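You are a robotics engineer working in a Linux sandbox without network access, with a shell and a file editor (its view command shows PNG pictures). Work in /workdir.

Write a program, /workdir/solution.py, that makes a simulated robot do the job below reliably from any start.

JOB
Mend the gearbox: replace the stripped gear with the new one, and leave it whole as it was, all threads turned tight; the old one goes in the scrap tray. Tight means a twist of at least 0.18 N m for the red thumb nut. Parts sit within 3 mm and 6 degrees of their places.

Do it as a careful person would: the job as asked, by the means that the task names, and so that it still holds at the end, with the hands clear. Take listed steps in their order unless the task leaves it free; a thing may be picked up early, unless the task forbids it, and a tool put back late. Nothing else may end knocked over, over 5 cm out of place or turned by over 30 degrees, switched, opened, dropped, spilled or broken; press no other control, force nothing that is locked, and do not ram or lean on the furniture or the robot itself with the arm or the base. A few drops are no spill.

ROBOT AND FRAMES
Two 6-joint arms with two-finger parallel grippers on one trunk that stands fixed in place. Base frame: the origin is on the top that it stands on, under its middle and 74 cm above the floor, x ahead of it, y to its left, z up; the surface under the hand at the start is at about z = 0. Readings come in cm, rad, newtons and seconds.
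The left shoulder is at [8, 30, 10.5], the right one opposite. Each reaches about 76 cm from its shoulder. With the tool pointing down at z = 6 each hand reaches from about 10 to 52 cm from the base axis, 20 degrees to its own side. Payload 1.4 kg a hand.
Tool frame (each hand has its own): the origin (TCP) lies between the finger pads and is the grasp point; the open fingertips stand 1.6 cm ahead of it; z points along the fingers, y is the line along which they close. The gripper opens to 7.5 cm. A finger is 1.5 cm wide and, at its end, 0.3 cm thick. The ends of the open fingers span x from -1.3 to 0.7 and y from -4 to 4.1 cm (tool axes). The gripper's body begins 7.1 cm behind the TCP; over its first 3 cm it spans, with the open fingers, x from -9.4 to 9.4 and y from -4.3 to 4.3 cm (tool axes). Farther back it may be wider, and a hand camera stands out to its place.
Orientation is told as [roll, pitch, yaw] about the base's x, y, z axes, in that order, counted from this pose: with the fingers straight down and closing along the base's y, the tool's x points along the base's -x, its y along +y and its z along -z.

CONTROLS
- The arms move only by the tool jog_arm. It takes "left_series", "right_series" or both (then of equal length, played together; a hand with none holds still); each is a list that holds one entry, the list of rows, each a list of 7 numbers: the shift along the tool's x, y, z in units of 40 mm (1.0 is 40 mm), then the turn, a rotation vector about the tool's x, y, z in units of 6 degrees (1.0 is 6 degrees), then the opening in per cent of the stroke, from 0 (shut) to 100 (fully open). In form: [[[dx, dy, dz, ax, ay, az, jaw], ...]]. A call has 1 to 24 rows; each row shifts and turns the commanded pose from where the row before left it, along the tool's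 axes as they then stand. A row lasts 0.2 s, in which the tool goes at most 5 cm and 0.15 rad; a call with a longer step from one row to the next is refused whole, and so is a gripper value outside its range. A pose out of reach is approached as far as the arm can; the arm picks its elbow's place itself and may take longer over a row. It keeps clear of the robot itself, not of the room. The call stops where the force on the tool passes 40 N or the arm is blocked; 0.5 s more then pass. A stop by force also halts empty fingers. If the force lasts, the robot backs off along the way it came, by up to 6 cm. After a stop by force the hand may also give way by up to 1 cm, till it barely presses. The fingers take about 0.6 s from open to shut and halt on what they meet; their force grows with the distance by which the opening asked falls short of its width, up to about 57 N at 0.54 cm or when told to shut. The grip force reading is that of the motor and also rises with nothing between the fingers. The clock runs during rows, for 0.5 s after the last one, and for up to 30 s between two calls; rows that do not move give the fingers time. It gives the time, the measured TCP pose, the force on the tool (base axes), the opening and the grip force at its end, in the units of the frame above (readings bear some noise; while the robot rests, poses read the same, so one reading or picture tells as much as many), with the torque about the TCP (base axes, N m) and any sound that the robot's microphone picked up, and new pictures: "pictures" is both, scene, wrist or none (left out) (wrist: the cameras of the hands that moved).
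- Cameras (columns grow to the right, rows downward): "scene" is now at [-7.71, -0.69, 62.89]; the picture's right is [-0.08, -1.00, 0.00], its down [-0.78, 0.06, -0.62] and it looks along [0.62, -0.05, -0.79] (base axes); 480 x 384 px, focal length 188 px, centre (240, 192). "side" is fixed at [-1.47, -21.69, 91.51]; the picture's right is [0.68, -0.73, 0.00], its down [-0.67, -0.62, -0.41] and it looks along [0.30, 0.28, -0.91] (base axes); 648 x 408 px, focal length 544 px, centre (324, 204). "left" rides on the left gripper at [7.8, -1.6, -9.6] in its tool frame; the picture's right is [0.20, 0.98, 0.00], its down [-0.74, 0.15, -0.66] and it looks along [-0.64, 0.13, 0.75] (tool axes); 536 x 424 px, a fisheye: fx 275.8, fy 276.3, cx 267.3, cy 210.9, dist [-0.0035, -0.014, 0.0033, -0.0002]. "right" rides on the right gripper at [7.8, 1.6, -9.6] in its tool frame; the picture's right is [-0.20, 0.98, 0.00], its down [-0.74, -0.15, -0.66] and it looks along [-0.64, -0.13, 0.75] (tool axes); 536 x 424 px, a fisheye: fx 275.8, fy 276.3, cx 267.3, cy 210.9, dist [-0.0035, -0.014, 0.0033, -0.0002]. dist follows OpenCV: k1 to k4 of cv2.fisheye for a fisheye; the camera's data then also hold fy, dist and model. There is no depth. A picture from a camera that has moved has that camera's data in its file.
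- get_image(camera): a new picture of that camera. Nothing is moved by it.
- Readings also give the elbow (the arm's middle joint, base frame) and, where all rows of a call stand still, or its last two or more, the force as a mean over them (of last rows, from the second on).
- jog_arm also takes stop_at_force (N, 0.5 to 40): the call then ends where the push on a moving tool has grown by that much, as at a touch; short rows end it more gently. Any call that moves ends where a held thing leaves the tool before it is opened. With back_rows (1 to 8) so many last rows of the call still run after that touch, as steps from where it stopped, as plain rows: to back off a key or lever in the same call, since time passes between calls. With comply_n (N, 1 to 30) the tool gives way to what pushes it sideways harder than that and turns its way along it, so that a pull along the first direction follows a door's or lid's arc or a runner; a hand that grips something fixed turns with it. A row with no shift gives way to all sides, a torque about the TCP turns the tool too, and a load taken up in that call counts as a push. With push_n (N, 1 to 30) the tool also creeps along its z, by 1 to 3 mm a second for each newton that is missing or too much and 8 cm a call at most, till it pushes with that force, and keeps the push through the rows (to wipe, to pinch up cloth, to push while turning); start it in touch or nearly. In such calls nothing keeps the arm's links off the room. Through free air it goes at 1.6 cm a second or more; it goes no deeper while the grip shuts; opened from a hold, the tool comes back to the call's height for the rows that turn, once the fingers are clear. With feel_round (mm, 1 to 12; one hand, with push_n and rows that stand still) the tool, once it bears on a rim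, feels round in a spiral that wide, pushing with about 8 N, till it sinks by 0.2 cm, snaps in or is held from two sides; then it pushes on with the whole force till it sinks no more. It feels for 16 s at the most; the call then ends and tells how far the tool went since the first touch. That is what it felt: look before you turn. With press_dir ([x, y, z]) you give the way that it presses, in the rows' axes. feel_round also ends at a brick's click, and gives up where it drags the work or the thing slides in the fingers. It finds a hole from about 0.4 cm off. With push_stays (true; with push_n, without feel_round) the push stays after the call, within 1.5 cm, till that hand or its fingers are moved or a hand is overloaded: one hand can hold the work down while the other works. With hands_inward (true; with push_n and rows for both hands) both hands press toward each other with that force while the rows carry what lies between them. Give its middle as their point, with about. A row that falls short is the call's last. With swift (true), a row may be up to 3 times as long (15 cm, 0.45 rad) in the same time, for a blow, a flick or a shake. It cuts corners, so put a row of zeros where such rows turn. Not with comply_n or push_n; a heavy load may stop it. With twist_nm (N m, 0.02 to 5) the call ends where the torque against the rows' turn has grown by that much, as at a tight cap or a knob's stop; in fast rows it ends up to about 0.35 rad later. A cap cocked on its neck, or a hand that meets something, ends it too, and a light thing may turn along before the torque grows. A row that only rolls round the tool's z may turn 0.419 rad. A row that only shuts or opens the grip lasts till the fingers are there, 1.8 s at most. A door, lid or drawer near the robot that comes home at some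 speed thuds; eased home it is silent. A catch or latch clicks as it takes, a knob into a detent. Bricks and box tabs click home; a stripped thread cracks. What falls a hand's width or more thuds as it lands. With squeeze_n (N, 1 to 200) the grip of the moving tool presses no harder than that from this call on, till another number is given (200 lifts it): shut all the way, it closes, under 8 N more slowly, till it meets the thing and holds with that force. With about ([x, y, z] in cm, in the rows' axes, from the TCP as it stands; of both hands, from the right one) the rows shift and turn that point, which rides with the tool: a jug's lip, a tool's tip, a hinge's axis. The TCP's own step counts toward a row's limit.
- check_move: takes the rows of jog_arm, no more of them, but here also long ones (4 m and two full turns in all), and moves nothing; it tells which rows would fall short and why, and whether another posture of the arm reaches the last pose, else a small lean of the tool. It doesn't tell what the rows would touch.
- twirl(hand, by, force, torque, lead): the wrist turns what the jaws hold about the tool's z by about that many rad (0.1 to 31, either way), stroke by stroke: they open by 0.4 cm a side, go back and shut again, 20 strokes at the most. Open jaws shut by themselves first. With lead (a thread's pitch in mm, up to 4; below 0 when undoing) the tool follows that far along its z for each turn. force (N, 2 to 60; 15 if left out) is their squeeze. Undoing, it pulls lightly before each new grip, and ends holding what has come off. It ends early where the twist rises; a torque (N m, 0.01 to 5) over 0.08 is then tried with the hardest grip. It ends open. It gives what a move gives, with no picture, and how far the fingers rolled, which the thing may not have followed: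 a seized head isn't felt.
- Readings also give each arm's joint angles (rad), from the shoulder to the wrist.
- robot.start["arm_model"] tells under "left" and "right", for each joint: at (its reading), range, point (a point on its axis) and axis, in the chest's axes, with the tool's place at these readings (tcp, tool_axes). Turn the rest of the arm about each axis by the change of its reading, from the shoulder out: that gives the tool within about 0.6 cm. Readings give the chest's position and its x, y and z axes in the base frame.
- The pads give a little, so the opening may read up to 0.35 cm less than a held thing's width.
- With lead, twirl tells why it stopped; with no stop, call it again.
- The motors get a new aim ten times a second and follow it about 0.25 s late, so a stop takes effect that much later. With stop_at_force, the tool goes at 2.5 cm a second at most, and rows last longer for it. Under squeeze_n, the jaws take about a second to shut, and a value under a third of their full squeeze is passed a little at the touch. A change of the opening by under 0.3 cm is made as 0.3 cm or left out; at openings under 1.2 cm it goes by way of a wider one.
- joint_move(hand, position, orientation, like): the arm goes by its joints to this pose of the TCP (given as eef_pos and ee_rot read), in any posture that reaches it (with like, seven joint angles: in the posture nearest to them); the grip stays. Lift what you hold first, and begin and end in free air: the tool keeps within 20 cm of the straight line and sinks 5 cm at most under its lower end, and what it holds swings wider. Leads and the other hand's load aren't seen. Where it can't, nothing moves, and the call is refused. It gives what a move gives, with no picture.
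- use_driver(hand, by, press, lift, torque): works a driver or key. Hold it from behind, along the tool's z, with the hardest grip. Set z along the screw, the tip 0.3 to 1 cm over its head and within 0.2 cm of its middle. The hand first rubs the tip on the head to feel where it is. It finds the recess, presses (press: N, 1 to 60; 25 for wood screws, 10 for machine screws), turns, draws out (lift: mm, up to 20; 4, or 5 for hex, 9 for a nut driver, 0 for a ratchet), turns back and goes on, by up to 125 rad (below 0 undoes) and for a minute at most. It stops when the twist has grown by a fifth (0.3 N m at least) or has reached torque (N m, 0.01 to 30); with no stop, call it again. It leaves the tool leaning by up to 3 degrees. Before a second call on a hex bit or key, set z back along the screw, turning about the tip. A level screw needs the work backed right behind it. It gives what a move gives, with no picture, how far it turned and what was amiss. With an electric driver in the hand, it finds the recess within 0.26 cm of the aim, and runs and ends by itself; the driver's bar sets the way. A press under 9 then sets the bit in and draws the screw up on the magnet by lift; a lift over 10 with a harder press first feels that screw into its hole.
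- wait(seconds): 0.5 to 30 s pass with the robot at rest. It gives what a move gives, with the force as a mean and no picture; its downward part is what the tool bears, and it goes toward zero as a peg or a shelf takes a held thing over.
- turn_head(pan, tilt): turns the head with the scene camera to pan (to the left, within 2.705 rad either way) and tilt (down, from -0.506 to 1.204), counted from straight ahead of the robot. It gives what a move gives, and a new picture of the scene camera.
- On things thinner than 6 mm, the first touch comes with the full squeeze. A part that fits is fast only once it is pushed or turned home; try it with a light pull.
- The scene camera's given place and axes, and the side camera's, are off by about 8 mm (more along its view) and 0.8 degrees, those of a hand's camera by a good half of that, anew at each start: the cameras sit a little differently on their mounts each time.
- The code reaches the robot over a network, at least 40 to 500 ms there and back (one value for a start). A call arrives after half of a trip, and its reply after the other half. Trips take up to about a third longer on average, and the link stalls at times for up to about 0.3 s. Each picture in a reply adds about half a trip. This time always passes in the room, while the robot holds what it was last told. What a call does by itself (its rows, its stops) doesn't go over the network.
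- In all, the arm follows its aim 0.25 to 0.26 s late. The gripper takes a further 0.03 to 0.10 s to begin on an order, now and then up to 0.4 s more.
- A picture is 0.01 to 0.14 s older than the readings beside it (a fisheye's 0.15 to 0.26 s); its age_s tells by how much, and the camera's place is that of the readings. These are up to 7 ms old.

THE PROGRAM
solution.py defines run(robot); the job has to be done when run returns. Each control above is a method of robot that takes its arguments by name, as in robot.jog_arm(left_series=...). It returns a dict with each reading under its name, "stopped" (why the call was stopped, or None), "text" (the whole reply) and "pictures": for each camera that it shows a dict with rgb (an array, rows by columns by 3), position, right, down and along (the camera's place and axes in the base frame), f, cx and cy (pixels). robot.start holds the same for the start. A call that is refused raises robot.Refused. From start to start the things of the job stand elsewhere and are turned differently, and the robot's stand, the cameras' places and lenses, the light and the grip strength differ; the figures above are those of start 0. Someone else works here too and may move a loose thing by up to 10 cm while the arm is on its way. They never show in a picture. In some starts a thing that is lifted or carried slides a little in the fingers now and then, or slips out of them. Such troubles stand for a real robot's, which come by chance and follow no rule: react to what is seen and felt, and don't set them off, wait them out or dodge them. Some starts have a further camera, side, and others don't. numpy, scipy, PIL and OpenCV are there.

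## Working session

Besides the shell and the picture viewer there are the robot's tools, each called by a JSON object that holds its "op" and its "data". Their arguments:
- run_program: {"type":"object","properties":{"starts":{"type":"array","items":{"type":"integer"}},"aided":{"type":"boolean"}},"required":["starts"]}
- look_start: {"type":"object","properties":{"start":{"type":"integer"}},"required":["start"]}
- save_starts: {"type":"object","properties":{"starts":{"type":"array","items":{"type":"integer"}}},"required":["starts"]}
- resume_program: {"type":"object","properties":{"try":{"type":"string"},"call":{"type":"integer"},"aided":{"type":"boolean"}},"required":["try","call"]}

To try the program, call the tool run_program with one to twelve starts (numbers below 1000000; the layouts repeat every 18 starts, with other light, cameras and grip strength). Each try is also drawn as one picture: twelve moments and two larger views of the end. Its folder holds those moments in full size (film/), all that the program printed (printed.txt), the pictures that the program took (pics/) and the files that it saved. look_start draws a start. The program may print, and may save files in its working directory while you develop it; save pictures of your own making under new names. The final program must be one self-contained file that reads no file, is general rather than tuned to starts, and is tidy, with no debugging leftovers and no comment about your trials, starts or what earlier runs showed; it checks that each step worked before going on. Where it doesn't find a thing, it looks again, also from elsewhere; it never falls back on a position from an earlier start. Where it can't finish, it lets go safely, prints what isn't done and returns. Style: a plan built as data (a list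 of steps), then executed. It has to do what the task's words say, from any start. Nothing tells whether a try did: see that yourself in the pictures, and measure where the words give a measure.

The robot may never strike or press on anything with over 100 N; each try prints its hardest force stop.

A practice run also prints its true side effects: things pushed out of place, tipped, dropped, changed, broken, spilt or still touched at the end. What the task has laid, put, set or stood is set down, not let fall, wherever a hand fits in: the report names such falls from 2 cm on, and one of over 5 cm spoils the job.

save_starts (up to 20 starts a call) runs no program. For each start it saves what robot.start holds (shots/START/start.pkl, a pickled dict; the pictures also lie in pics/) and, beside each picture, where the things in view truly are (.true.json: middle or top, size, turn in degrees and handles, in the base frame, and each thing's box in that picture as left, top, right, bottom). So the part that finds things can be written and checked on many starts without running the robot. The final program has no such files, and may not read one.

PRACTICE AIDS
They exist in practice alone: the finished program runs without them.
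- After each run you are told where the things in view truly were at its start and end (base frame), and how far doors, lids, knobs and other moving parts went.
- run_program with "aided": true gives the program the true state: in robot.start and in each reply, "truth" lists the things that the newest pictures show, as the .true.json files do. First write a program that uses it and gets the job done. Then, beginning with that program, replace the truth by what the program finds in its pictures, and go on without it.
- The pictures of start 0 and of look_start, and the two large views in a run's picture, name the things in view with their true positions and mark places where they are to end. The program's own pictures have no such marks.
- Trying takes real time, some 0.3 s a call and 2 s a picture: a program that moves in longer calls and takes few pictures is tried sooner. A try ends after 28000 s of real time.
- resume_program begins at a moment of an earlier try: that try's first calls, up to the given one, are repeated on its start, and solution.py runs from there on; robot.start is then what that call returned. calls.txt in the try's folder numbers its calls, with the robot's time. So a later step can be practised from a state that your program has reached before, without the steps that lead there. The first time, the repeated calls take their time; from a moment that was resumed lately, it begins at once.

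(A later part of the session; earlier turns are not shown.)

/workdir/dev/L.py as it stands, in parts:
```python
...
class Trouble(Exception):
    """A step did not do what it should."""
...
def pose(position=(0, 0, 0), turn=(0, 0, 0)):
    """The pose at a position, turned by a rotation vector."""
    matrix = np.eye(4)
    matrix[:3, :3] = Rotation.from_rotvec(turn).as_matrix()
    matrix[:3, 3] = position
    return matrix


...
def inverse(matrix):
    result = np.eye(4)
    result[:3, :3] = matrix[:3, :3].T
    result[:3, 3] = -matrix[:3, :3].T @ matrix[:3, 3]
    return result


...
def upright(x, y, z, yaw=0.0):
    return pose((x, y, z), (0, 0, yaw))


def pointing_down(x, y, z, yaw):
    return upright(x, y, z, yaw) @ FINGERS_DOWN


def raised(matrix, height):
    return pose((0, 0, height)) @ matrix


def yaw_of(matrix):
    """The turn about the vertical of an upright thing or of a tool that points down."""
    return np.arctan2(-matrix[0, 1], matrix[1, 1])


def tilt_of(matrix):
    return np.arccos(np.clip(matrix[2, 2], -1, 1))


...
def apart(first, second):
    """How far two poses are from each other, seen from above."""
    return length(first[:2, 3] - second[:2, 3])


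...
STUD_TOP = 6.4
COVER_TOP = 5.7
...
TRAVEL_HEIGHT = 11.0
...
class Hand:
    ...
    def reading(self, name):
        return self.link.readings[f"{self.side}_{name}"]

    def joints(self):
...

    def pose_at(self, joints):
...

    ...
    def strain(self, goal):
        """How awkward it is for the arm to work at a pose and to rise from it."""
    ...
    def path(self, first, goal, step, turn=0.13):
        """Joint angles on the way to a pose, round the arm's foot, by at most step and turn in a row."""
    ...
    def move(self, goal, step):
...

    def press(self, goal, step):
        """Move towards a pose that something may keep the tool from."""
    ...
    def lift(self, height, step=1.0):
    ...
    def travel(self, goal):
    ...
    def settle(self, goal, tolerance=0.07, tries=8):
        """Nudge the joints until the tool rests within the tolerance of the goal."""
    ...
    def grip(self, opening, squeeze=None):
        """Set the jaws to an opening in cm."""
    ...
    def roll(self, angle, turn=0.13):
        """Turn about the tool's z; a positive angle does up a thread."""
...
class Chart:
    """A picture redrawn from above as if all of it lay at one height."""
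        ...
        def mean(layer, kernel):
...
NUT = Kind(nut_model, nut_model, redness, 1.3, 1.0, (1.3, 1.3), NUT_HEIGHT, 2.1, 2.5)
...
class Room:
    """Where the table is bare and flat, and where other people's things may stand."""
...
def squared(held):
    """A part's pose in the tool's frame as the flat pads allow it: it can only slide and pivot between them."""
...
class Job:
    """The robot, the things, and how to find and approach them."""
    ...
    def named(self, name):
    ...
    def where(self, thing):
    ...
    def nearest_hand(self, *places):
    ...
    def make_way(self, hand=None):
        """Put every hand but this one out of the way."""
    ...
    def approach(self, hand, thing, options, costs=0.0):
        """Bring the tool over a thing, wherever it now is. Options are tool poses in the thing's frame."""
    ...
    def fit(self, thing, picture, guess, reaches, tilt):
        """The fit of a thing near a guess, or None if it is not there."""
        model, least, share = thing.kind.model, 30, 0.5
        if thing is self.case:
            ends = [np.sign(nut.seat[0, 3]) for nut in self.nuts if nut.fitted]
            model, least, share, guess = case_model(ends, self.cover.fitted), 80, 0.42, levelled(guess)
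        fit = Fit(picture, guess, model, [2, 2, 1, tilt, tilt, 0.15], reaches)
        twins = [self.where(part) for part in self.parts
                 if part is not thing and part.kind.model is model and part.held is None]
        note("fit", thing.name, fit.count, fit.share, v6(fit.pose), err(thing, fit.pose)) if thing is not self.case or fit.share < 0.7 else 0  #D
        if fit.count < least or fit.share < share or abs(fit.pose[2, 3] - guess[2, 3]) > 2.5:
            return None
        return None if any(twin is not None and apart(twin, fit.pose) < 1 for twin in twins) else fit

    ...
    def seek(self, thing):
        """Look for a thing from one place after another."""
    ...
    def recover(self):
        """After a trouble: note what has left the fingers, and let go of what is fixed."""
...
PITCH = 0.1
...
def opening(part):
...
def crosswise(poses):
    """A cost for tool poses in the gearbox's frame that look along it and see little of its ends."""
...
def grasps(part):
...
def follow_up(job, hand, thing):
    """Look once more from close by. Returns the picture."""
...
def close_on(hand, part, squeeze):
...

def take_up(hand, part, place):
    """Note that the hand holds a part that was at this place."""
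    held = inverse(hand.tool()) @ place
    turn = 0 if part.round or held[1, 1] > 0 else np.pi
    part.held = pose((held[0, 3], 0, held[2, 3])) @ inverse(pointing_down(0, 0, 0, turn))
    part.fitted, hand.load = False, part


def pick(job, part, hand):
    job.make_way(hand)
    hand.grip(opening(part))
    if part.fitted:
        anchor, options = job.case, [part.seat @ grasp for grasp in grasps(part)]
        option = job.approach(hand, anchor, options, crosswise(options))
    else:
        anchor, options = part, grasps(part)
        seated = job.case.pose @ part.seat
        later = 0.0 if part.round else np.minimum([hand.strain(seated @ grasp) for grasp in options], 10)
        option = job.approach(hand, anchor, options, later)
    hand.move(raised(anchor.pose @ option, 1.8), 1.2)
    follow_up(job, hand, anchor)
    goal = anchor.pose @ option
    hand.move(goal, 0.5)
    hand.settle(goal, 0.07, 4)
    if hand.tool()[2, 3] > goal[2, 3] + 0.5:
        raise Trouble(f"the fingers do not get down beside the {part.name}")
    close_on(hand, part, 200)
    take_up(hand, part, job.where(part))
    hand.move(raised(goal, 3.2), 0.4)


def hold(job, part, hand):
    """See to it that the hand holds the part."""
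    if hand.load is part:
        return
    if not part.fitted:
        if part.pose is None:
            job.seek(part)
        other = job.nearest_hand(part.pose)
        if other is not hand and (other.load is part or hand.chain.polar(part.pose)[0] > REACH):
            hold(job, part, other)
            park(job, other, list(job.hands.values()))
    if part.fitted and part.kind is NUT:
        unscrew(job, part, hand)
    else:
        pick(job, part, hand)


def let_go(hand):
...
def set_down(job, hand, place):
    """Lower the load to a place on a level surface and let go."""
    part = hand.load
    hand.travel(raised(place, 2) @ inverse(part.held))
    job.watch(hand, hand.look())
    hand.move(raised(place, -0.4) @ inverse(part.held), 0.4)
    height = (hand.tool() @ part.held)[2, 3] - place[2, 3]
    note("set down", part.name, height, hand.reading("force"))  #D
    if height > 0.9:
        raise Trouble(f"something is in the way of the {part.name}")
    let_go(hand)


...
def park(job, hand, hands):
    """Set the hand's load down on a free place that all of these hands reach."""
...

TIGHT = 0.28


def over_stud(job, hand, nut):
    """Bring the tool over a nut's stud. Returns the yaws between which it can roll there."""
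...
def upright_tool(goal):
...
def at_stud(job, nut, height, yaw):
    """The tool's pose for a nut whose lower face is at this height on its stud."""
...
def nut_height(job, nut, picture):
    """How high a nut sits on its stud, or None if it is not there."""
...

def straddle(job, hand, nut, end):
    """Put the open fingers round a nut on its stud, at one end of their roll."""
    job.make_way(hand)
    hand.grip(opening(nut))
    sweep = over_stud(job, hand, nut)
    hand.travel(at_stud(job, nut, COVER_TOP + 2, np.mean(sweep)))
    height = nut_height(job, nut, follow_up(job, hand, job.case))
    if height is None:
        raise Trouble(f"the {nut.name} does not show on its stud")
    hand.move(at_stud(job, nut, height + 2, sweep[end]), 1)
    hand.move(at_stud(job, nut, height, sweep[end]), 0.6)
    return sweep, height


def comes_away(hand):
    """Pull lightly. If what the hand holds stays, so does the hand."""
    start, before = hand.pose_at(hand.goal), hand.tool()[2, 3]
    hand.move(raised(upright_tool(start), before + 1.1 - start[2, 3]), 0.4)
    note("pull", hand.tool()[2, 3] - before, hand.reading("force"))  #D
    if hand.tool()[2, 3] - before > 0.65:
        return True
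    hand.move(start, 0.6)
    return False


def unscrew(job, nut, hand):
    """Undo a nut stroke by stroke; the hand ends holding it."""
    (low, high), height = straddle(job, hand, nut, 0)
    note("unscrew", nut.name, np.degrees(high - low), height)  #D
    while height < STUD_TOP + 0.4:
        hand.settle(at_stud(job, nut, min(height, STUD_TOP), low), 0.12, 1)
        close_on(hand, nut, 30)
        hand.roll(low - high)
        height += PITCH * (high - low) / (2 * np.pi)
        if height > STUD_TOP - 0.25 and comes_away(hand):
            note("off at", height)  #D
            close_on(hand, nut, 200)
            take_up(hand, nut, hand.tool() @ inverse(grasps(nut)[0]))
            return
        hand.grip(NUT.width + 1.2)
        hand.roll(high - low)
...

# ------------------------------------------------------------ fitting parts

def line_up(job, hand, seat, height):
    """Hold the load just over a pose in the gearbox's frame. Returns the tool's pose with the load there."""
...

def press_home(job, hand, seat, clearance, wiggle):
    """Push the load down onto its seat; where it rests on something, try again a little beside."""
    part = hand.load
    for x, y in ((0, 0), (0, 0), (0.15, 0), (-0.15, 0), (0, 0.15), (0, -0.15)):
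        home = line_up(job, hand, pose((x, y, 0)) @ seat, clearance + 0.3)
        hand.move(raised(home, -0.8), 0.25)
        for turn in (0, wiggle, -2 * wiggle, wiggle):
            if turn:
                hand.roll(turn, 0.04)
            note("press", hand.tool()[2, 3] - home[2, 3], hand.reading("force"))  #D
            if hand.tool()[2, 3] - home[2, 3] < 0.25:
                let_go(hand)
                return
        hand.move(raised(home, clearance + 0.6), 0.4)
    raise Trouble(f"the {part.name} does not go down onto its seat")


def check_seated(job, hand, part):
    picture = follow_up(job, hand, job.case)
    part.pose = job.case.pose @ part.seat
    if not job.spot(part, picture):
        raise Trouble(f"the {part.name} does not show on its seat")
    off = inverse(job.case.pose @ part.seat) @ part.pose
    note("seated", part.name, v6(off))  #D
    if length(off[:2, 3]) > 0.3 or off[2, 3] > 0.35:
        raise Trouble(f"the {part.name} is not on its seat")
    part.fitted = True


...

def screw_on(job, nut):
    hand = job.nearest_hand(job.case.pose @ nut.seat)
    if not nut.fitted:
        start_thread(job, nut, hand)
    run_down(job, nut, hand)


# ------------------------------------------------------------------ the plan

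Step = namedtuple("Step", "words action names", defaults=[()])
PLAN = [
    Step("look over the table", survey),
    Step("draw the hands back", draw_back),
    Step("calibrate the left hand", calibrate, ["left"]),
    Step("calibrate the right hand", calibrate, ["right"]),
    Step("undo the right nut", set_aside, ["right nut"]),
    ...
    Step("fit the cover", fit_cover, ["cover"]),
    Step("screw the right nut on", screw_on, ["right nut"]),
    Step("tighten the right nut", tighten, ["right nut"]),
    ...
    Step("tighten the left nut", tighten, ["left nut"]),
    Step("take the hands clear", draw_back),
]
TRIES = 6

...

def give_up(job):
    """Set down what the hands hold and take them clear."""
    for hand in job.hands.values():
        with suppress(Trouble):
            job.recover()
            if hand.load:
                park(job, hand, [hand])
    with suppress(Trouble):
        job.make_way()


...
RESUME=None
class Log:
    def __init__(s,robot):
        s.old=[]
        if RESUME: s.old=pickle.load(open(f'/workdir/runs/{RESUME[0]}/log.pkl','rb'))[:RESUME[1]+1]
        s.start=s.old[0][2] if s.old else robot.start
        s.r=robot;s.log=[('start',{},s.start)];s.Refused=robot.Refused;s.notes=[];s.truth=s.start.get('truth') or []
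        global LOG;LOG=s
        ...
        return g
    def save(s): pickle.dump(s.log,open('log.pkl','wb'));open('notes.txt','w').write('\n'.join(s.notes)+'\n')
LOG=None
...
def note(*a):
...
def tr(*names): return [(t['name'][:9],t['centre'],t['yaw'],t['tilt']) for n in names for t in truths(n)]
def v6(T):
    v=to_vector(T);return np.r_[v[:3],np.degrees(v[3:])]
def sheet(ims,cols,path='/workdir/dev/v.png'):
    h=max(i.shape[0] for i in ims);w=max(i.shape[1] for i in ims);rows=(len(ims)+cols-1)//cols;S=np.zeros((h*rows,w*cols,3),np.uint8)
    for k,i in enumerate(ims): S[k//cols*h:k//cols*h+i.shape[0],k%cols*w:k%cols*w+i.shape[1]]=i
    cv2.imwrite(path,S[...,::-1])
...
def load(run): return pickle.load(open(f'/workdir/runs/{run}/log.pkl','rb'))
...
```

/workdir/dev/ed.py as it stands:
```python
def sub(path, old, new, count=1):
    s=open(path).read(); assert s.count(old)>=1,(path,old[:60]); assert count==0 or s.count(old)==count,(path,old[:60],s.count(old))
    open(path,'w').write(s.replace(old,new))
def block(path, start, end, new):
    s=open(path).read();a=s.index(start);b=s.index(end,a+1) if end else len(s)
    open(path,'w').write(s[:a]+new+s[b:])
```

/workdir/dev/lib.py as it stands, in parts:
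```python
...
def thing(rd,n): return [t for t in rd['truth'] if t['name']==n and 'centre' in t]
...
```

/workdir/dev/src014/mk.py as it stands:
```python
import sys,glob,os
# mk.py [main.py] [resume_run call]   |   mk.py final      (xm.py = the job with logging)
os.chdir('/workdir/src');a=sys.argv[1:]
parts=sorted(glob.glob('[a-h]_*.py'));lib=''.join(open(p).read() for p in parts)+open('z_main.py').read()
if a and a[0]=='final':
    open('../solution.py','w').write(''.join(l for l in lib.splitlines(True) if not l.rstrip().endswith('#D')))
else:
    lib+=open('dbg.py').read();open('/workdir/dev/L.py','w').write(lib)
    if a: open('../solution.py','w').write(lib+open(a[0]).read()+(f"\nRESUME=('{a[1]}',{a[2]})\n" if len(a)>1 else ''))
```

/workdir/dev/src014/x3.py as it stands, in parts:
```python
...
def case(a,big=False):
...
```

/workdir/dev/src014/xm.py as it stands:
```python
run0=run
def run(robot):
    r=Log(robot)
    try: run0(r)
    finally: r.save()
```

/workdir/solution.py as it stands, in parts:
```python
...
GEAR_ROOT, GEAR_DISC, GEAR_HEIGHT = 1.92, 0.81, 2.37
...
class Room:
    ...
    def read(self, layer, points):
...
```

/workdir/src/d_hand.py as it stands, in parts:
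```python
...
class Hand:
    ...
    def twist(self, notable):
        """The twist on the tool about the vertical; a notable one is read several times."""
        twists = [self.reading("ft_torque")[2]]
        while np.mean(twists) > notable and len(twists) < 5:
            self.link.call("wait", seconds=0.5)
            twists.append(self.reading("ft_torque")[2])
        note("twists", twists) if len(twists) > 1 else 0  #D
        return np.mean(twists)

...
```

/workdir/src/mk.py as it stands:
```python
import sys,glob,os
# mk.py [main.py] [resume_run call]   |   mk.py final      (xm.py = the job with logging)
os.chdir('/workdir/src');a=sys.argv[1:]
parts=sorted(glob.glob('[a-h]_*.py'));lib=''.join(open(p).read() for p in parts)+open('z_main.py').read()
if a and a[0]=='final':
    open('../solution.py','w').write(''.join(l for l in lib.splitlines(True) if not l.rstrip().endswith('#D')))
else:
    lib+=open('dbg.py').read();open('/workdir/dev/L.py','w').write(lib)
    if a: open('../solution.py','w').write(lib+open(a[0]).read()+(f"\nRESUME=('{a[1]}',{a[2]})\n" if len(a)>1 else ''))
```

```bash
cd /workdir; python3 - <<'EOF'
import sys;sys.path.insert(0,'dev')
from ed import *
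p='src/f_job.py'
sub(p,"model, least, share = thing.kind.model, 30, 0.5","model, least, share = thing.kind.model, 30, 0.57")
p='src/g_steps.py'
block(p,'def take_up(hand','def hold(job','''def take_up(hand, part, place):
    """Note that the hand holds a part that was at this place."""
    held = inverse(hand.tool()) @ place
    if part.round:
        held = held @ upright(0, 0, 0, np.arctan2(held[1, 0], held[1, 1]) * -1)
    part.held, part.fitted, hand.load = squared(held), False, part


def pick(job, part, hand):
    job.make_way(hand)
    hand.grip(opening(part))
    if part.fitted:
        anchor, options = job.case, [part.seat @ grasp for grasp in grasps(part)]
        option = job.approach(hand, anchor, options, crosswise(options))
    else:
        anchor, options = part, grasps(part)
        seated = job.case.pose @ part.seat
        later = 0.0 if part.round else np.minimum([hand.strain(seated @ grasp) for grasp in options], 10)
        option = job.approach(hand, anchor, options, later)
    hand.move(anchor.pose @ option @ pose((0, 0, -1.8)), 1.2)
    follow_up(job, hand, anchor)
    goal = anchor.pose @ option
    hand.move(goal, 0.5)
    hand.settle(goal, 0.07, 4)
    if hand.tool()[2, 3] > goal[2, 3] + 0.5:
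        raise Trouble(f"the fingers do not get down beside the {part.name}")
    close_on(hand, part, 200)
    place = job.where(part)
    take_up(hand, part, place)
    hand.move(raised(goal, 3.2), 0.4)
    if tilt_of(place) > 0.12:
        hand.travel(upright(*place[:2, 3], TRAVEL_HEIGHT - 1.5, yaw_of(place)) @ inverse(part.held))


''')
sub(p,"hand.move(raised(place, -0.4) @ inverse(part.held), 0.4)","hand.press(raised(place, -0.4) @ inverse(part.held), 0.4)")
sub(p,"TIGHT = 0.28\n","TIGHT = 0.33  # N m, with a margin for what the reading is off by\nSPRING = 0.55  # N m that each further rad takes once a nut bears on the cover\n")
block(p,'def straddle(job','# ------------------------------------------------------------ fitting parts','''def straddle(job, hand, nut, end):
    """Put the open fingers round a nut on its stud, at one end of their roll."""
    job.make_way(hand)
    hand.grip(opening(nut))
    sweep = over_stud(job, hand, nut)
    hand.travel(at_stud(job, nut, COVER_TOP + 2, np.mean(sweep)))
    height = nut_height(job, nut, follow_up(job, hand, job.case))
    if height is None:
        nut.pose = job.where(nut)
        job.seek(nut)
        nut.fitted = apart(nut.pose, job.where(nut)) < 1.5
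        raise Trouble(f"the {nut.name} does not show on its stud")
    hand.move(at_stud(job, nut, height + 2, sweep[end]), 1)
    hand.move(at_stud(job, nut, height, sweep[end]), 0.6)
    return sweep, height


def comes_away(hand):
    """Pull lightly. If what the hand holds stays, so does the hand."""
    start, before = hand.pose_at(hand.goal), hand.tool()[2, 3]
    hand.press(raised(upright_tool(start), before + 1.0 - start[2, 3]), 0.4)
    note("pull", hand.tool()[2, 3] - before, hand.reading("force"))  #D
    if hand.tool()[2, 3] - before > 0.55:
        return True
    hand.press(start, 0.6)
    return False


def unscrew(job, nut, hand):
    """Undo a nut stroke by stroke; the hand ends holding it."""
    (low, high), height = straddle(job, hand, nut, 0)
    note("unscrew", nut.name, np.degrees(high - low), height)  #D
    while height < STUD_TOP + 0.4:
        hand.settle(at_stud(job, nut, min(height, STUD_TOP), low), 0.12, 1)
        close_on(hand, nut, 200)
        hand.roll(low - high)
        height += PITCH * (high - low) / (2 * np.pi)
        if height > STUD_TOP - 0.45 and comes_away(hand):
            note("off at", height)  #D
            take_up(hand, nut, hand.tool() @ inverse(grasps(nut)[0]))
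            return
        hand.grip(NUT.width + 1.2)
        hand.roll(high - low)
    raise Trouble(f"the {nut.name} does not come off")


def start_thread(job, nut, hand):
    """Set a nut on its stud and turn it until the thread has taken."""
    hold(job, nut, hand)
    low, high = over_stud(job, hand, nut)
    turn = high - yaw_of(job.case.pose @ nut.seat @ inverse(nut.held))
    top = line_up(job, hand, raised(nut.seat, STUD_TOP - COVER_TOP) @ upright(0, 0, 0, turn), 0.35)
    hand.press(raised(top, -0.9), 0.25)
    note("on stud", hand.tool()[:3, 3] - top[:3, 3], hand.reading("force"))  #D
    hand.roll(high - low)
    if comes_away(hand):
        raise Trouble(f"the {nut.name} has not taken the thread")
    let_go(hand)
    nut.fitted = True


def turn_by_feel(hand, span):
    """Do up the gripped nut by at most span, in shorter steps the harder it goes. Returns whether it is tight."""
    step = 0.12
    while span > 0.05:
        hand.roll(min(step, span))
        twist = hand.twist(TIGHT - 0.08)
        note("turn", step, twist, hand.reading("force"), (hand.aim - hand.joints())[5] * 1e3)  #D
        if twist > TIGHT:
            return True
        span -= step
        step = np.clip((TIGHT + 0.07 - twist) / SPRING, 0.1, 0.7)
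    return False


def do_up(job, nut, hand):
    """Turn a nut stroke by stroke until it is tight."""
    (low, high), height = straddle(job, hand, nut, 1)
    note("do up", nut.name, np.degrees(high - low), height)  #D
    while height > COVER_TOP - 0.4:
        start = at_stud(job, nut, max(height, COVER_TOP), high)
        hand.move(start, 1)
        hand.settle(start, 0.12, 1)
        close_on(hand, nut, 200)
        tight = turn_by_feel(hand, high - low)
        note("stroke", height, tight, tr("case"))  #D
        hand.grip(NUT.width + 1.2)
        if tight:
            hand.lift(2)
            return
        height -= PITCH * (high - low) / (2 * np.pi)
    raise Trouble(f"the {nut.name} does not get tight")


''')
block(p,'def press_home(job','def check_seated','''def spiral(count):
    """Shifts that spread evenly outward from none."""
    return [upright(0, 0, 0, 2.4 * k)[:3, 0] * 0.075 * np.sqrt(k) for k in range(count)]


def find_way_in(job, hand, seat, clearance):
    """Touch down lightly, further and further round the aim, until the load sinks in.

    Returns the tool's pose for the load on its seat.
    """
    for index, shift in enumerate(spiral(22)):
        if index % 6 == 0:
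            home = line_up(job, hand, seat, clearance + 0.3)
        beside = pose(shift) @ home
        hand.move(raised(beside, clearance + 0.3), 0.3)
        hand.settle(raised(beside, clearance + 0.3), 0.05, 4)
        hand.press(raised(beside, clearance - 0.7), 0.2)
        note("peck", index, hand.tool()[:3, 3] - raised(home, clearance)[:3, 3], shift[:2], hand.reading("force"))  #D
        if hand.tool()[2, 3] < home[2, 3] + clearance - 0.35:
            return pose((*(hand.tool() - home)[:2, 3], 0)) @ home
        hand.move(raised(beside, clearance + 0.9), 0.4)
    raise Trouble(f"the {hand.load.name} does not find its way in")


def press_home(job, hand, seat, clearance, wiggle):
    """Push the load down onto its seat, turning it to and fro where it sticks, and let go."""
    part, home = hand.load, find_way_in(job, hand, seat, clearance)
    hand.press(raised(home, -0.8), 0.25)
    for turn in (0, wiggle, -2 * wiggle, wiggle):
        if turn:
            hand.roll(turn, 0.04)
        note("press", hand.tool()[2, 3] - home[2, 3], hand.reading("force"))  #D
        if hand.tool()[2, 3] - home[2, 3] < 0.25:
            let_go(hand)
            return
    hand.move(raised(home, clearance + 0.9), 0.4)
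    raise Trouble(f"the {part.name} does not go down onto its seat")


''')
block(p,'def screw_on(job',None,'''def screw_on(job, nut):
    hand = job.nearest_hand(job.case.pose @ nut.seat)
    if not nut.fitted:
        start_thread(job, nut, hand)
    do_up(job, nut, hand)
    height = nut_height(job, nut, follow_up(job, hand, job.case))
    note("tight at", height)  #D
    if height is None:
        raise Trouble(f"the {nut.name} does not show on its stud")
    if height > COVER_TOP + 0.3:
        unscrew(job, nut, hand)
        raise Trouble(f"the {nut.name} got tight before it was down on the cover")
''')
p='src/z_main.py'
block(p,'    Step("screw the right nut on"','    Step("take the hands clear"','''    Step("screw the right nut on tight", screw_on, ["right nut"]),
    Step("screw the left nut on tight", screw_on, ["left nut"]),
''')
block(p,'TRIES = 6','def give_up','''TRIES = 8


def empty_hands(job):
    """Set down what the hands hold."""
    for hand in job.hands.values():
        if hand.load:
            park(job, hand, [hand])


def carry_out(job, step):
    """Try a step until it works, now and then with a fresh grip. Returns the last trouble if it never does."""
    for attempt in range(1, TRIES + 1):
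        try:
            note("==", step.words)  #D
            stash(job, step)  #D
            job.recover()
            if attempt % 3 == 0:
                empty_hands(job)
            step.action(job, *map(job.named, step.names))
            return None
        except Trouble as trouble:
            last = trouble
            note("TROUBLE", trouble)  #D
            print(step.words, "-", trouble)  #D
    return last


''')
sub(p,'''    for hand in job.hands.values():
        with suppress(Trouble):
            job.recover()
            if hand.load:
                park(job, hand, [hand])
    with suppress(Trouble):
        job.make_way()
''','''    for action in (Job.recover, empty_hands, Job.make_way):
        with suppress(Trouble):
            action(job)
''')
EOF
cat >> src/dbg.py <<'EOF'
def stash(job,step):
    if LOG is None: return
    idx=len(LOG.log)-1
    st=dict(step=step.words,hands={s:dict({k:v for k,v in vars(h).items() if k not in('link','chain','load')},load=h.load and h.load.name) for s,h in job.hands.items()},
        things={t.name:dict(pose=t.pose,held=t.held,seat=t.seat,fitted=t.fitted) for t in [job.case,job.tray,*job.parts]},working=[h.side for h in job.working],
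        room=job.room and dict(flat=job.room.flat,open=job.room.open,wood=job.room.wood,points=job.room.chart.points,cell=job.room.chart.cell))
    LOG.states[idx]=pickle.dumps(st)
def restore(job,run,call):
    st=pickle.loads(pickle.load(open(f'/workdir/runs/{run}/states.pkl','rb'))[call])
    for t in [job.case,job.tray,*job.parts]: vars(t).update(st['things'][t.name])
    for s,h in job.hands.items(): vars(h).update(st['hands'][s]);h.load=h.load and job.named(h.load)
    job.working=[job.hands[s] for s in st['working']];r=st['room']
    if r:
        job.room=Room.__new__(Room);job.room.chart=Chart.__new__(Chart);vars(job.room).update(flat=r['flat'],open=r['open'],wood=r['wood']);vars(job.room.chart).update(points=r['points'],cell=r['cell'])
    return st['step']
EOF
python3 - <<'EOF'
import sys;sys.path.insert(0,'/workdir/dev')
from ed import *
p='/workdir/src/dbg.py'
sub(p,"s.notes=[];","s.notes=[];s.states={};")
sub(p,"def save(s): pickle.dump(s.log,open('log.pkl','wb'));","def save(s): pickle.dump(s.log,open('log.pkl','wb'));pickle.dump(s.states,open('states.pkl','wb'));")
EOF
cat > src/xr.py <<'EOF'
# resume from the stashed state at the start of a step (call index as in notes '=='); independent of code changes
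def resume(robot,last=None):
    r=Log(robot);r.log=list(r.old);r.old=[]
    job=Job(r);job.link.readings=[o for _,_,o in r.log if 'left_eef_pos' in o][-1];words=restore(job,*RESUME)
    try:
        for step in PLAN[[s.words for s in PLAN].index(words):]:
            t=carry_out(job,step)
            if t: print('Stopped',t);give_up(job);break
            if last and last in step.words: break
    finally: r.save()
def run(robot): resume(robot)
EOF
python3 src/mk.py xm.py; cd dev; python3 - <<'EOF'
from L import *
# check take_up for round parts
for yaw in (0,.7,2.5,-2):
  for pitch in (0,.2):
    tool=pointing_down(20,3,2.7,.4);place=upright(20.1,3,0,.4)@pose(turn=(0,pitch,0))@upright(0,0,0,yaw)
    held=inverse(tool)@place;held=held@upright(0,0,0,-np.arctan2(held[1,0],held[1,1]));print(yaw,pitch,v6(tool@held).round(2))
    s=squared(held);print('   ',v6(tool@s).round(2))
held=inverse(tool)@upright(20.1,3,0,.4+np.pi)@pose(turn=(0,.1,0));print(v6(inverse(held)@squared(held)).round(2))
EOF
```

```text
0 0 [20.1   3.    0.    0.    0.   22.92]
    [20.08  3.04  0.    0.   -0.   22.92]
0 0.2 [20.1   3.    0.   -2.29 11.31 22.84]
    [20.08  3.04  0.   -2.29 11.31 22.84]
0.7 0 [20.1   3.    0.    0.    0.   22.92]
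    [20.08  3.04  0.    0.   -0.   22.92]
0.7 0.2 [20.1   3.    0.   -2.29 11.31 22.84]
    [20.08  3.04  0.   -2.29 11.31 22.84]
2.5 0 [20.1   3.    0.    0.    0.   22.92]
    [20.08  3.04  0.    0.   -0.   22.92]
2.5 0.2 [20.1   3.    0.   -2.29 11.31 22.84]
    [20.08  3.04  0.   -2.29 11.31 22.84]
-2 0 [20.1   3.    0.    0.    0.   22.92]
    [20.08  3.04  0.    0.   -0.   22.92]
-2 0.2 [20.1   3.    0.   -2.29 11.31 22.84]
    [20.08  3.04  0.   -2.29 11.31 22.84]
[ 0.   -0.04  0.   -0.    0.    0.  ]
```

```bash
cd /workdir; sed -i 's/np.arctan2(held\[1, 0\], held\[1, 1\]) \* -1)/-np.arctan2(held[1, 0], held[1, 1]))/' src/g_steps.py; python3 src/mk.py xm.py; python3 -c "
import ast;ast.parse(open('solution.py').read())"; python3 -m pyflakes solution.py 2>&1 | head
```

```text
python3.13: No module named pyflakes
```

{"op": "run_program", "data": {"starts": [2,8], "aided": true}}

```text
start 2: the program ran to its end; ended at 1588 s after 686 calls; force stops 0; side effects: none; picture: runs/018_start2/film.png
truly, at the start (base frame, cm): gearbox case middle [25.5, -2.4, 3.2], turned -102.0 degrees; small gear middle [26.5, 2.3, 3.9], turned -102.0 degrees; large gear middle [24.7, -6.0, 3.9], turned -102.0 degrees; new gear middle [25.5, -29.0, 1.6], turned -82.0 degrees; gearbox cover middle [25.5, -2.4, 6.4], turned -102.0 degrees; red thumb nut middle [27.3, 5.8, 6.4], turned -102.0 degrees; red thumb nut middle [23.6, -10.6, 6.4], turned -102.0 degrees; stripped gear middle [25.8, -1.3, 3.9], turned -94.0 degrees; scrap tray top [28.5, 22.1, 0.4], turned -55.0 degrees; blue spares tray middle [29.5, -35.0, 0.5], turned -90.0 degrees; scrap tray middle [28.5, 22.1, 1.6], turned -55.0 degrees; green plug middle [26.0, 43.2, 0.7], turned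 180.0 degrees; gearbox leaflet middle [55.2, -12.7, 13.3], turned -82.0 degrees; blue plug middle [20.7, 43.4, 0.7], turned -180.0 degrees; shirt basket middle [34.0, -63.2, 4.0], turned 180.0 degrees; teal club t-shirt middle [33.1, -64.2, 3.9], its own corners (two of the hem, then the upper outer ends) [[41.2, -64.7, 0.6], [33.6, -66.5, 0.5], [31.5, -54.4, 0.5], [39.2, -71.5, 0.7]], the middle of its top edge [23.9, -58.9, 0.6], 17% lying open
truly, at the end (base frame, cm): gearbox case middle [25.4, -2.3, 3.2], turned -102.0 degrees; small gear middle [26.4, 2.3, 3.9], turned -102.0 degrees; large gear middle [24.6, -5.9, 3.9], turned -102.0 degrees; new gear middle [25.6, -1.2, 3.9], turned -45.0 degrees; gearbox cover middle [25.5, -2.3, 6.3], turned -102.0 degrees; red thumb nut middle [27.2, 5.9, 6.4], turned -125.0 degrees; red thumb nut middle [23.6, -10.5, 6.4], turned -14.0 degrees; stripped gear middle [28.8, 22.3, 1.6], turned -122.0 degrees; scrap tray top [28.5, 22.1, 0.4], turned -55.0 degrees; blue spares tray middle [29.5, -35.0, 0.5], turned -90.0 degrees; scrap tray middle [28.5, 22.1, 1.6], turned -55.0 degrees; green plug middle [26.0, 43.2, 0.7], turned 180.0 degrees; blue plug middle [20.7, 43.4, 0.7], turned -180.0 degrees; yellow plug middle [15.5, 43.2, 0.7], turned 180.0 degrees; gearbox leaflet middle [55.2, -12.7, 13.3], turned -82.0 degrees; teal club t-shirt middle [33.1, -64.2, 3.9], its own corners (two of the hem, then the upper outer ends) [[41.2, -64.7, 0.6], [33.6, -66.5, 0.5], [31.5, -54.4, 0.5], [39.2, -71.5, 0.7]], the middle of its top edge [23.9, -58.9, 0.6], 17% lying open
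The gearbox is mended.

start 8: the program ran to its end; ended at 1511 s after 696 calls; force stops 0; side effects: none; picture: runs/018_start8/film.png
truly, at the start (base frame, cm): gearbox case middle [33.3, -4.0, 3.2], turned -82.0 degrees; small gear middle [32.7, 0.8, 3.9], turned -82.0 degrees; large gear middle [33.8, -7.6, 3.9], turned -82.0 degrees; new gear middle [23.6, -28.9, 1.6], turned -86.0 degrees; gearbox cover middle [33.3, -4.0, 6.4], turned -82.0 degrees; red thumb nut middle [32.2, 4.3, 6.4], turned -82.0 degrees; red thumb nut middle [34.4, -12.3, 6.4], turned -82.0 degrees; stripped gear middle [33.3, -2.8, 3.9], turned -74.0 degrees; scrap tray top [27.9, 17.8, 0.4], turned -96.0 degrees; blue spares tray middle [27.1, -35.2, 0.5], turned -94.0 degrees; scrap tray middle [27.9, 17.8, 1.6], turned -96.0 degrees; green plug middle [26.0, 43.2, 0.7], turned 180.0 degrees; blue plug middle [20.7, 43.4, 0.7], turned -180.0 degrees; gearbox leaflet middle [53.2, -3.9, 13.3], turned -89.0 degrees; shirt basket middle [34.0, -63.2, 4.0], turned 180.0 degrees; teal club t-shirt middle [33.1, -64.2, 3.9], its own corners (two of the hem, then the upper outer ends) [[41.2, -64.7, 0.6], [33.6, -66.5, 0.5], [31.5, -54.4, 0.5], [39.2, -71.5, 0.7]], the middle of its top edge [23.9, -58.9, 0.6], 17% lying open
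truly, at the end (base frame, cm): gearbox case middle [33.6, -3.9, 3.2], turned -84.0 degrees; small gear middle [33.1, 0.9, 3.9], turned -84.0 degrees; large gear middle [34.0, -7.6, 3.9], turned -84.0 degrees; new gear middle [33.5, -2.8, 3.9], turned -45.0 degrees; gearbox cover middle [33.6, -4.0, 6.3], turned -84.0 degrees; red thumb nut middle [32.7, 4.4, 6.4], turned -105.0 degrees; red thumb nut middle [34.5, -12.3, 6.4], turned -96.0 degrees; stripped gear middle [28.4, 17.6, 1.6], turned 3.0 degrees; scrap tray top [27.9, 17.8, 0.4], turned -96.0 degrees; blue spares tray middle [27.1, -35.2, 0.5], turned -94.0 degrees; scrap tray middle [27.9, 17.8, 1.6], turned -96.0 degrees; green plug middle [26.0, 43.2, 0.7], turned 180.0 degrees; blue plug middle [20.7, 43.4, 0.7], turned -180.0 degrees; yellow plug middle [15.5, 43.2, 0.7], turned 180.0 degrees; shirt basket middle [34.0, -63.2, 4.0], turned 180.0 degrees; teal club t-shirt middle [33.1, -64.2, 3.9], its own corners (two of the hem, then the upper outer ends) [[41.2, -64.7, 0.6], [33.6, -66.5, 0.5], [31.5, -54.4, 0.5], [39.2, -71.5, 0.7]], the middle of its top edge [23.9, -58.9, 0.6], 17% lying open
The gearbox is mended.
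```

```bash
cd /workdir; grep -h "peck\|press\|pull\|on stud\|tight at\|twists\|TROUBLE\|seated\|do up\|SOUND" runs/018_start8/notes.txt | cut -c1-130; grep "turn" runs/018_start8/notes.txt | tail -14 | cut -c1-100; cat > dev/t20.py <<'EOF'
# summary of settle quality, pecks, twists over a run
import sys,glob,re,numpy as np
np.set_printoptions(precision=2,suppress=True,linewidth=200)
S=[];F=[]
for d in sorted(glob.glob(f'/workdir/runs/{sys.argv[1]}_start*'),key=lambda d:int(d.split('start')[-1])):
    N=open(d+'/notes.txt').read().split('\n');num=lambda l:[float(x) for x in re.findall(r'-?\d*\.?\d+',l[l.index(']')+1:])]
    pk=[];step=''
    for l in N:
        if '==' in l: step=l
        if ' settle ' in l: S.append(num(l))
        if ' peck ' in l:
            if num(l)[0]==0: pk.append(0)
            pk[-1]+=1
        if ' turn ' in l: F.append(num(l)[1])
    tw=[round(np.mean(num(l)),2) for l in N if 'twists' in l and len(num(l))==5]
    print(d.split('/')[-1],'calls',N[-2].split(']')[0][1:],'pecks',pk,'tw',tw,'h',[l.split()[-1] for l in N if 'tight at' in l],'off',[l.split()[-1] for l in N if 'off at' in l],'|','; '.join(l.split('TROUBLE')[0]+l.split('TROUBLE')[1][5:60] for l in N if 'TROUBLE' in l),*[l for l in N if 'SOUND' in l][:3])
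S=np.array(S)
for tol in (.05,.07,.12):
    s=S[S[:,0]==tol];e=np.hypot(s[:,3],s[:,4]);print('settle',tol,len(s),'tries',s[:,1].mean().round(1),'exhausted',(s[:,1]==s[:,2]).mean().round(2),'err',np.percentile(e,[50,90,100]))
F=np.array(F);print('free twist',np.percentile(F,[1,16,50,84,95]))
EOF
python3 dev/t20.py 018
```

```text
[98] pull 0.06 [-0.10 -1.50 -9.60]
[106] pull 0.07 [-2.10 -2.40 -9.00]
[115] pull 0.05 [-1.40 -2.00 -8.50]
[124] pull 0.98 [-0.30 0.10 0.10]
[182] pull 0.09 [-1.10 -0.40 -10.70]
[190] pull 0.10 [-1.30 0.80 -7.40]
[199] pull 0.08 [-1.30 0.90 -7.20]
[207] pull 0.08 [-1.70 0.50 -9.50]
[215] pull 0.90 [-1.80 1.50 -0.80]
[316] peck 0 [0.02 -0.03 -0.70] [0.00 0.00] [1.20 1.00 0.80]
[317] press -0.12 [2.50 1.50 7.00]
[322] seated new gear [0.06 0.06 -0.15 0.11 -0.01 -0.01]
[352] peck 0 [-0.15 0.04 -0.83] [0.00 0.00] [-1.10 -1.60 -1.50]
[353] press -0.06 [0.90 2.60 7.40]
[358] seated cover [0.04 -0.06 -0.05 -0.31 -0.07 -0.20]
[382] on stud [-0.07 0.03 -0.28] [-0.80 1.50 7.30]
[385] pull 0.08 [-1.10 0.70 -10.60]
[401] do up right nut 220.02 6.07
[503] twists [0.35 0.21 0.20 0.19]
[513] twists [0.51 0.29 0.27 0.31 0.24]
[518] twists [0.61 0.35 0.40 0.28 0.25]
[522] tight at 5.57
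[553] on stud [0.08 0.09 -0.23] [1.60 0.00 6.90]
[556] pull 0.12 [-0.10 1.60 -9.40]
[572] do up left nut 220.02 6.17
[677] twists [0.36 0.32 0.24 0.23 0.22]
[686] twists [0.40 0.28 0.28 0.27 0.23]
[691] twists [0.45 0.50 0.39 0.27 0.29]
[695] tight at 5.70
[657] turn 0.56 0.04 [-0.50 1.20 0.40] -11.55
[658] turn 0.65 -0.01 [-2.00 1.80 0.20] -11.50
[659] turn 0.70 -0.01 [-0.40 -0.80 -0.30] -11.54
[660] turn 0.70 0.01 [0.30 -1.60 2.10] -12.09
[661] turn 0.70 0.01 [-0.70 0.30 0.80] -17.90
[667] turn 0.12 0.03 [-0.80 0.40 0.40] -11.70
[668] turn 0.67 0.03 [-3.50 2.00 0.30] -8.96
[669] turn 0.67 -0.01 [0.40 -1.00 0.50] -14.70
[670] turn 0.70 0.02 [1.00 -2.30 0.80] -15.47
[671] turn 0.69 0.04 [-0.30 -3.40 0.30] -19.24
[672] turn 0.65 0.20 [-1.20 -0.30 0.60] -39.89
[677] turn 0.36 0.27 [-0.60 -0.10 0.20] -36.35
[686] turn 0.12 0.29 [-1.30 0.20 0.00] -36.24
[691] turn 0.20 0.38 [-1.60 -0.20 -0.10] -38.60
018_start2 calls 685 pecks [1, 2] tw [np.float64(0.36), np.float64(0.28), np.float64(0.36)] h ['5.75', '5.71'] off ['6.34', '6.31'] | 
018_start8 calls 695 pecks [1, 1] tw [np.float64(0.32), np.float64(0.38), np.float64(0.27), np.float64(0.29), np.float64(0.38)] h ['5.57', '5.70'] off ['6.16', '6.23'] | 
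settle 0.05 17 tries 1.9 exhausted 0.06 err [0.04 0.05 0.11]
settle 0.07 12 tries 1.4 exhausted 0.08 err [0.05 0.07 0.12]
settle 0.12 79 tries 0.4 exhausted 0.37 err [0.08 0.13 0.32]
free twist [-0.03  0.01  0.04  0.07  0.1 ]
```

View /workdir/runs/018_start8/film.png

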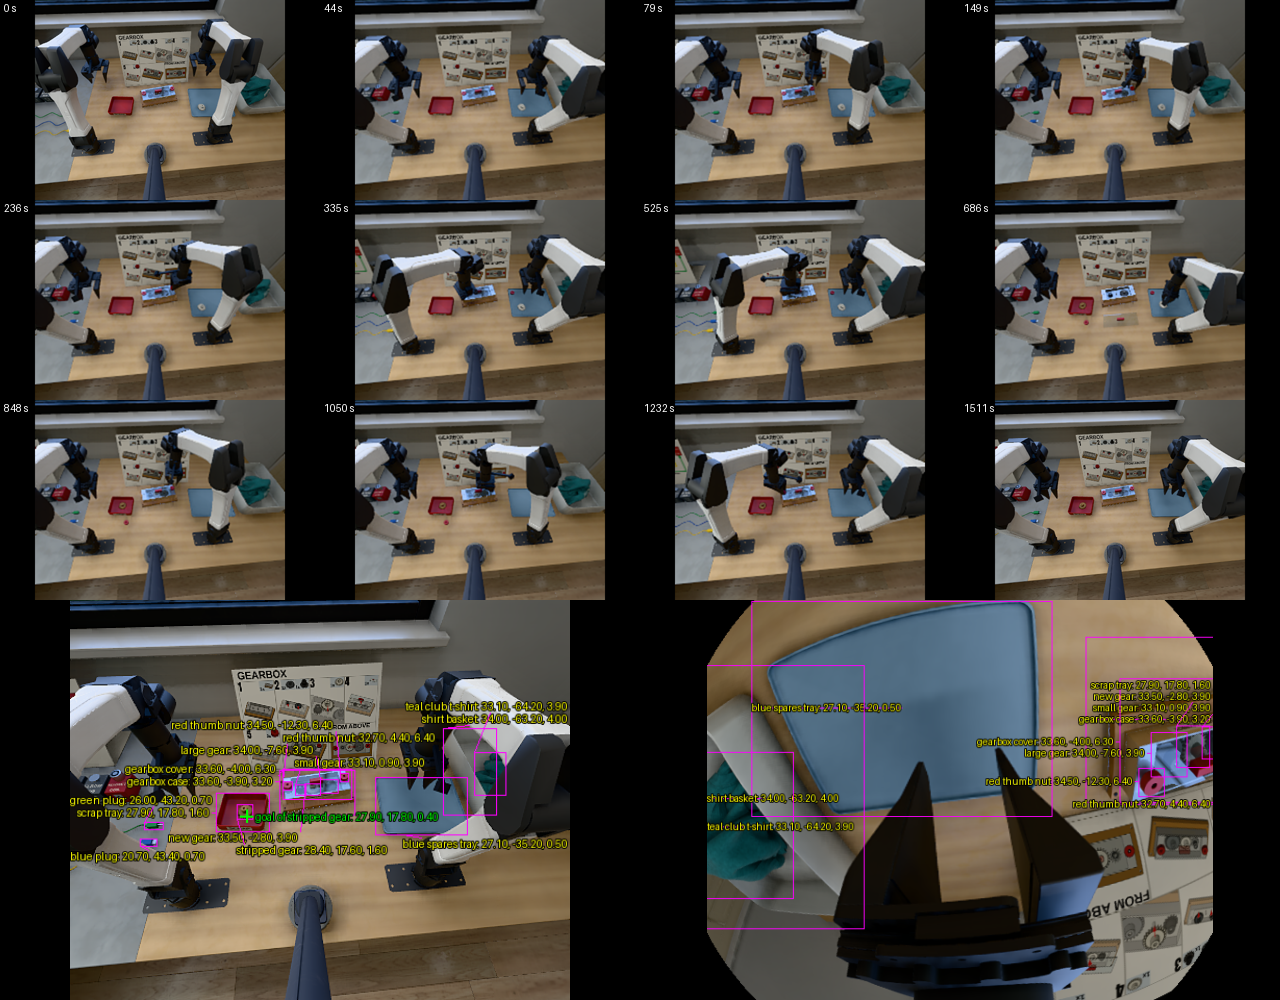

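```bash
cd /workdir; sed -i 's/len(twists) < 5/len(twists) < 3/' src/d_hand.py; sed -i 's/^TIGHT = 0.33 /TIGHT = 0.32 /; s/(TIGHT + 0.07 - twist)/(TIGHT + 0.1 - twist)/' src/g_steps.py; sed -i "s/tw=\[round(np.mean(num(l)),2) for l in N if 'twists' in l and len(num(l))==5\]/tw=[f'{num(l)[0]:.2f}>{np.mean(num(l)):.2f}' for l in N if 'twists' in l and len(num(l))==3 and np.mean(num(l))>.32]/" dev/t20.py; python3 src/mk.py xm.py
```

```text
(no output)
```

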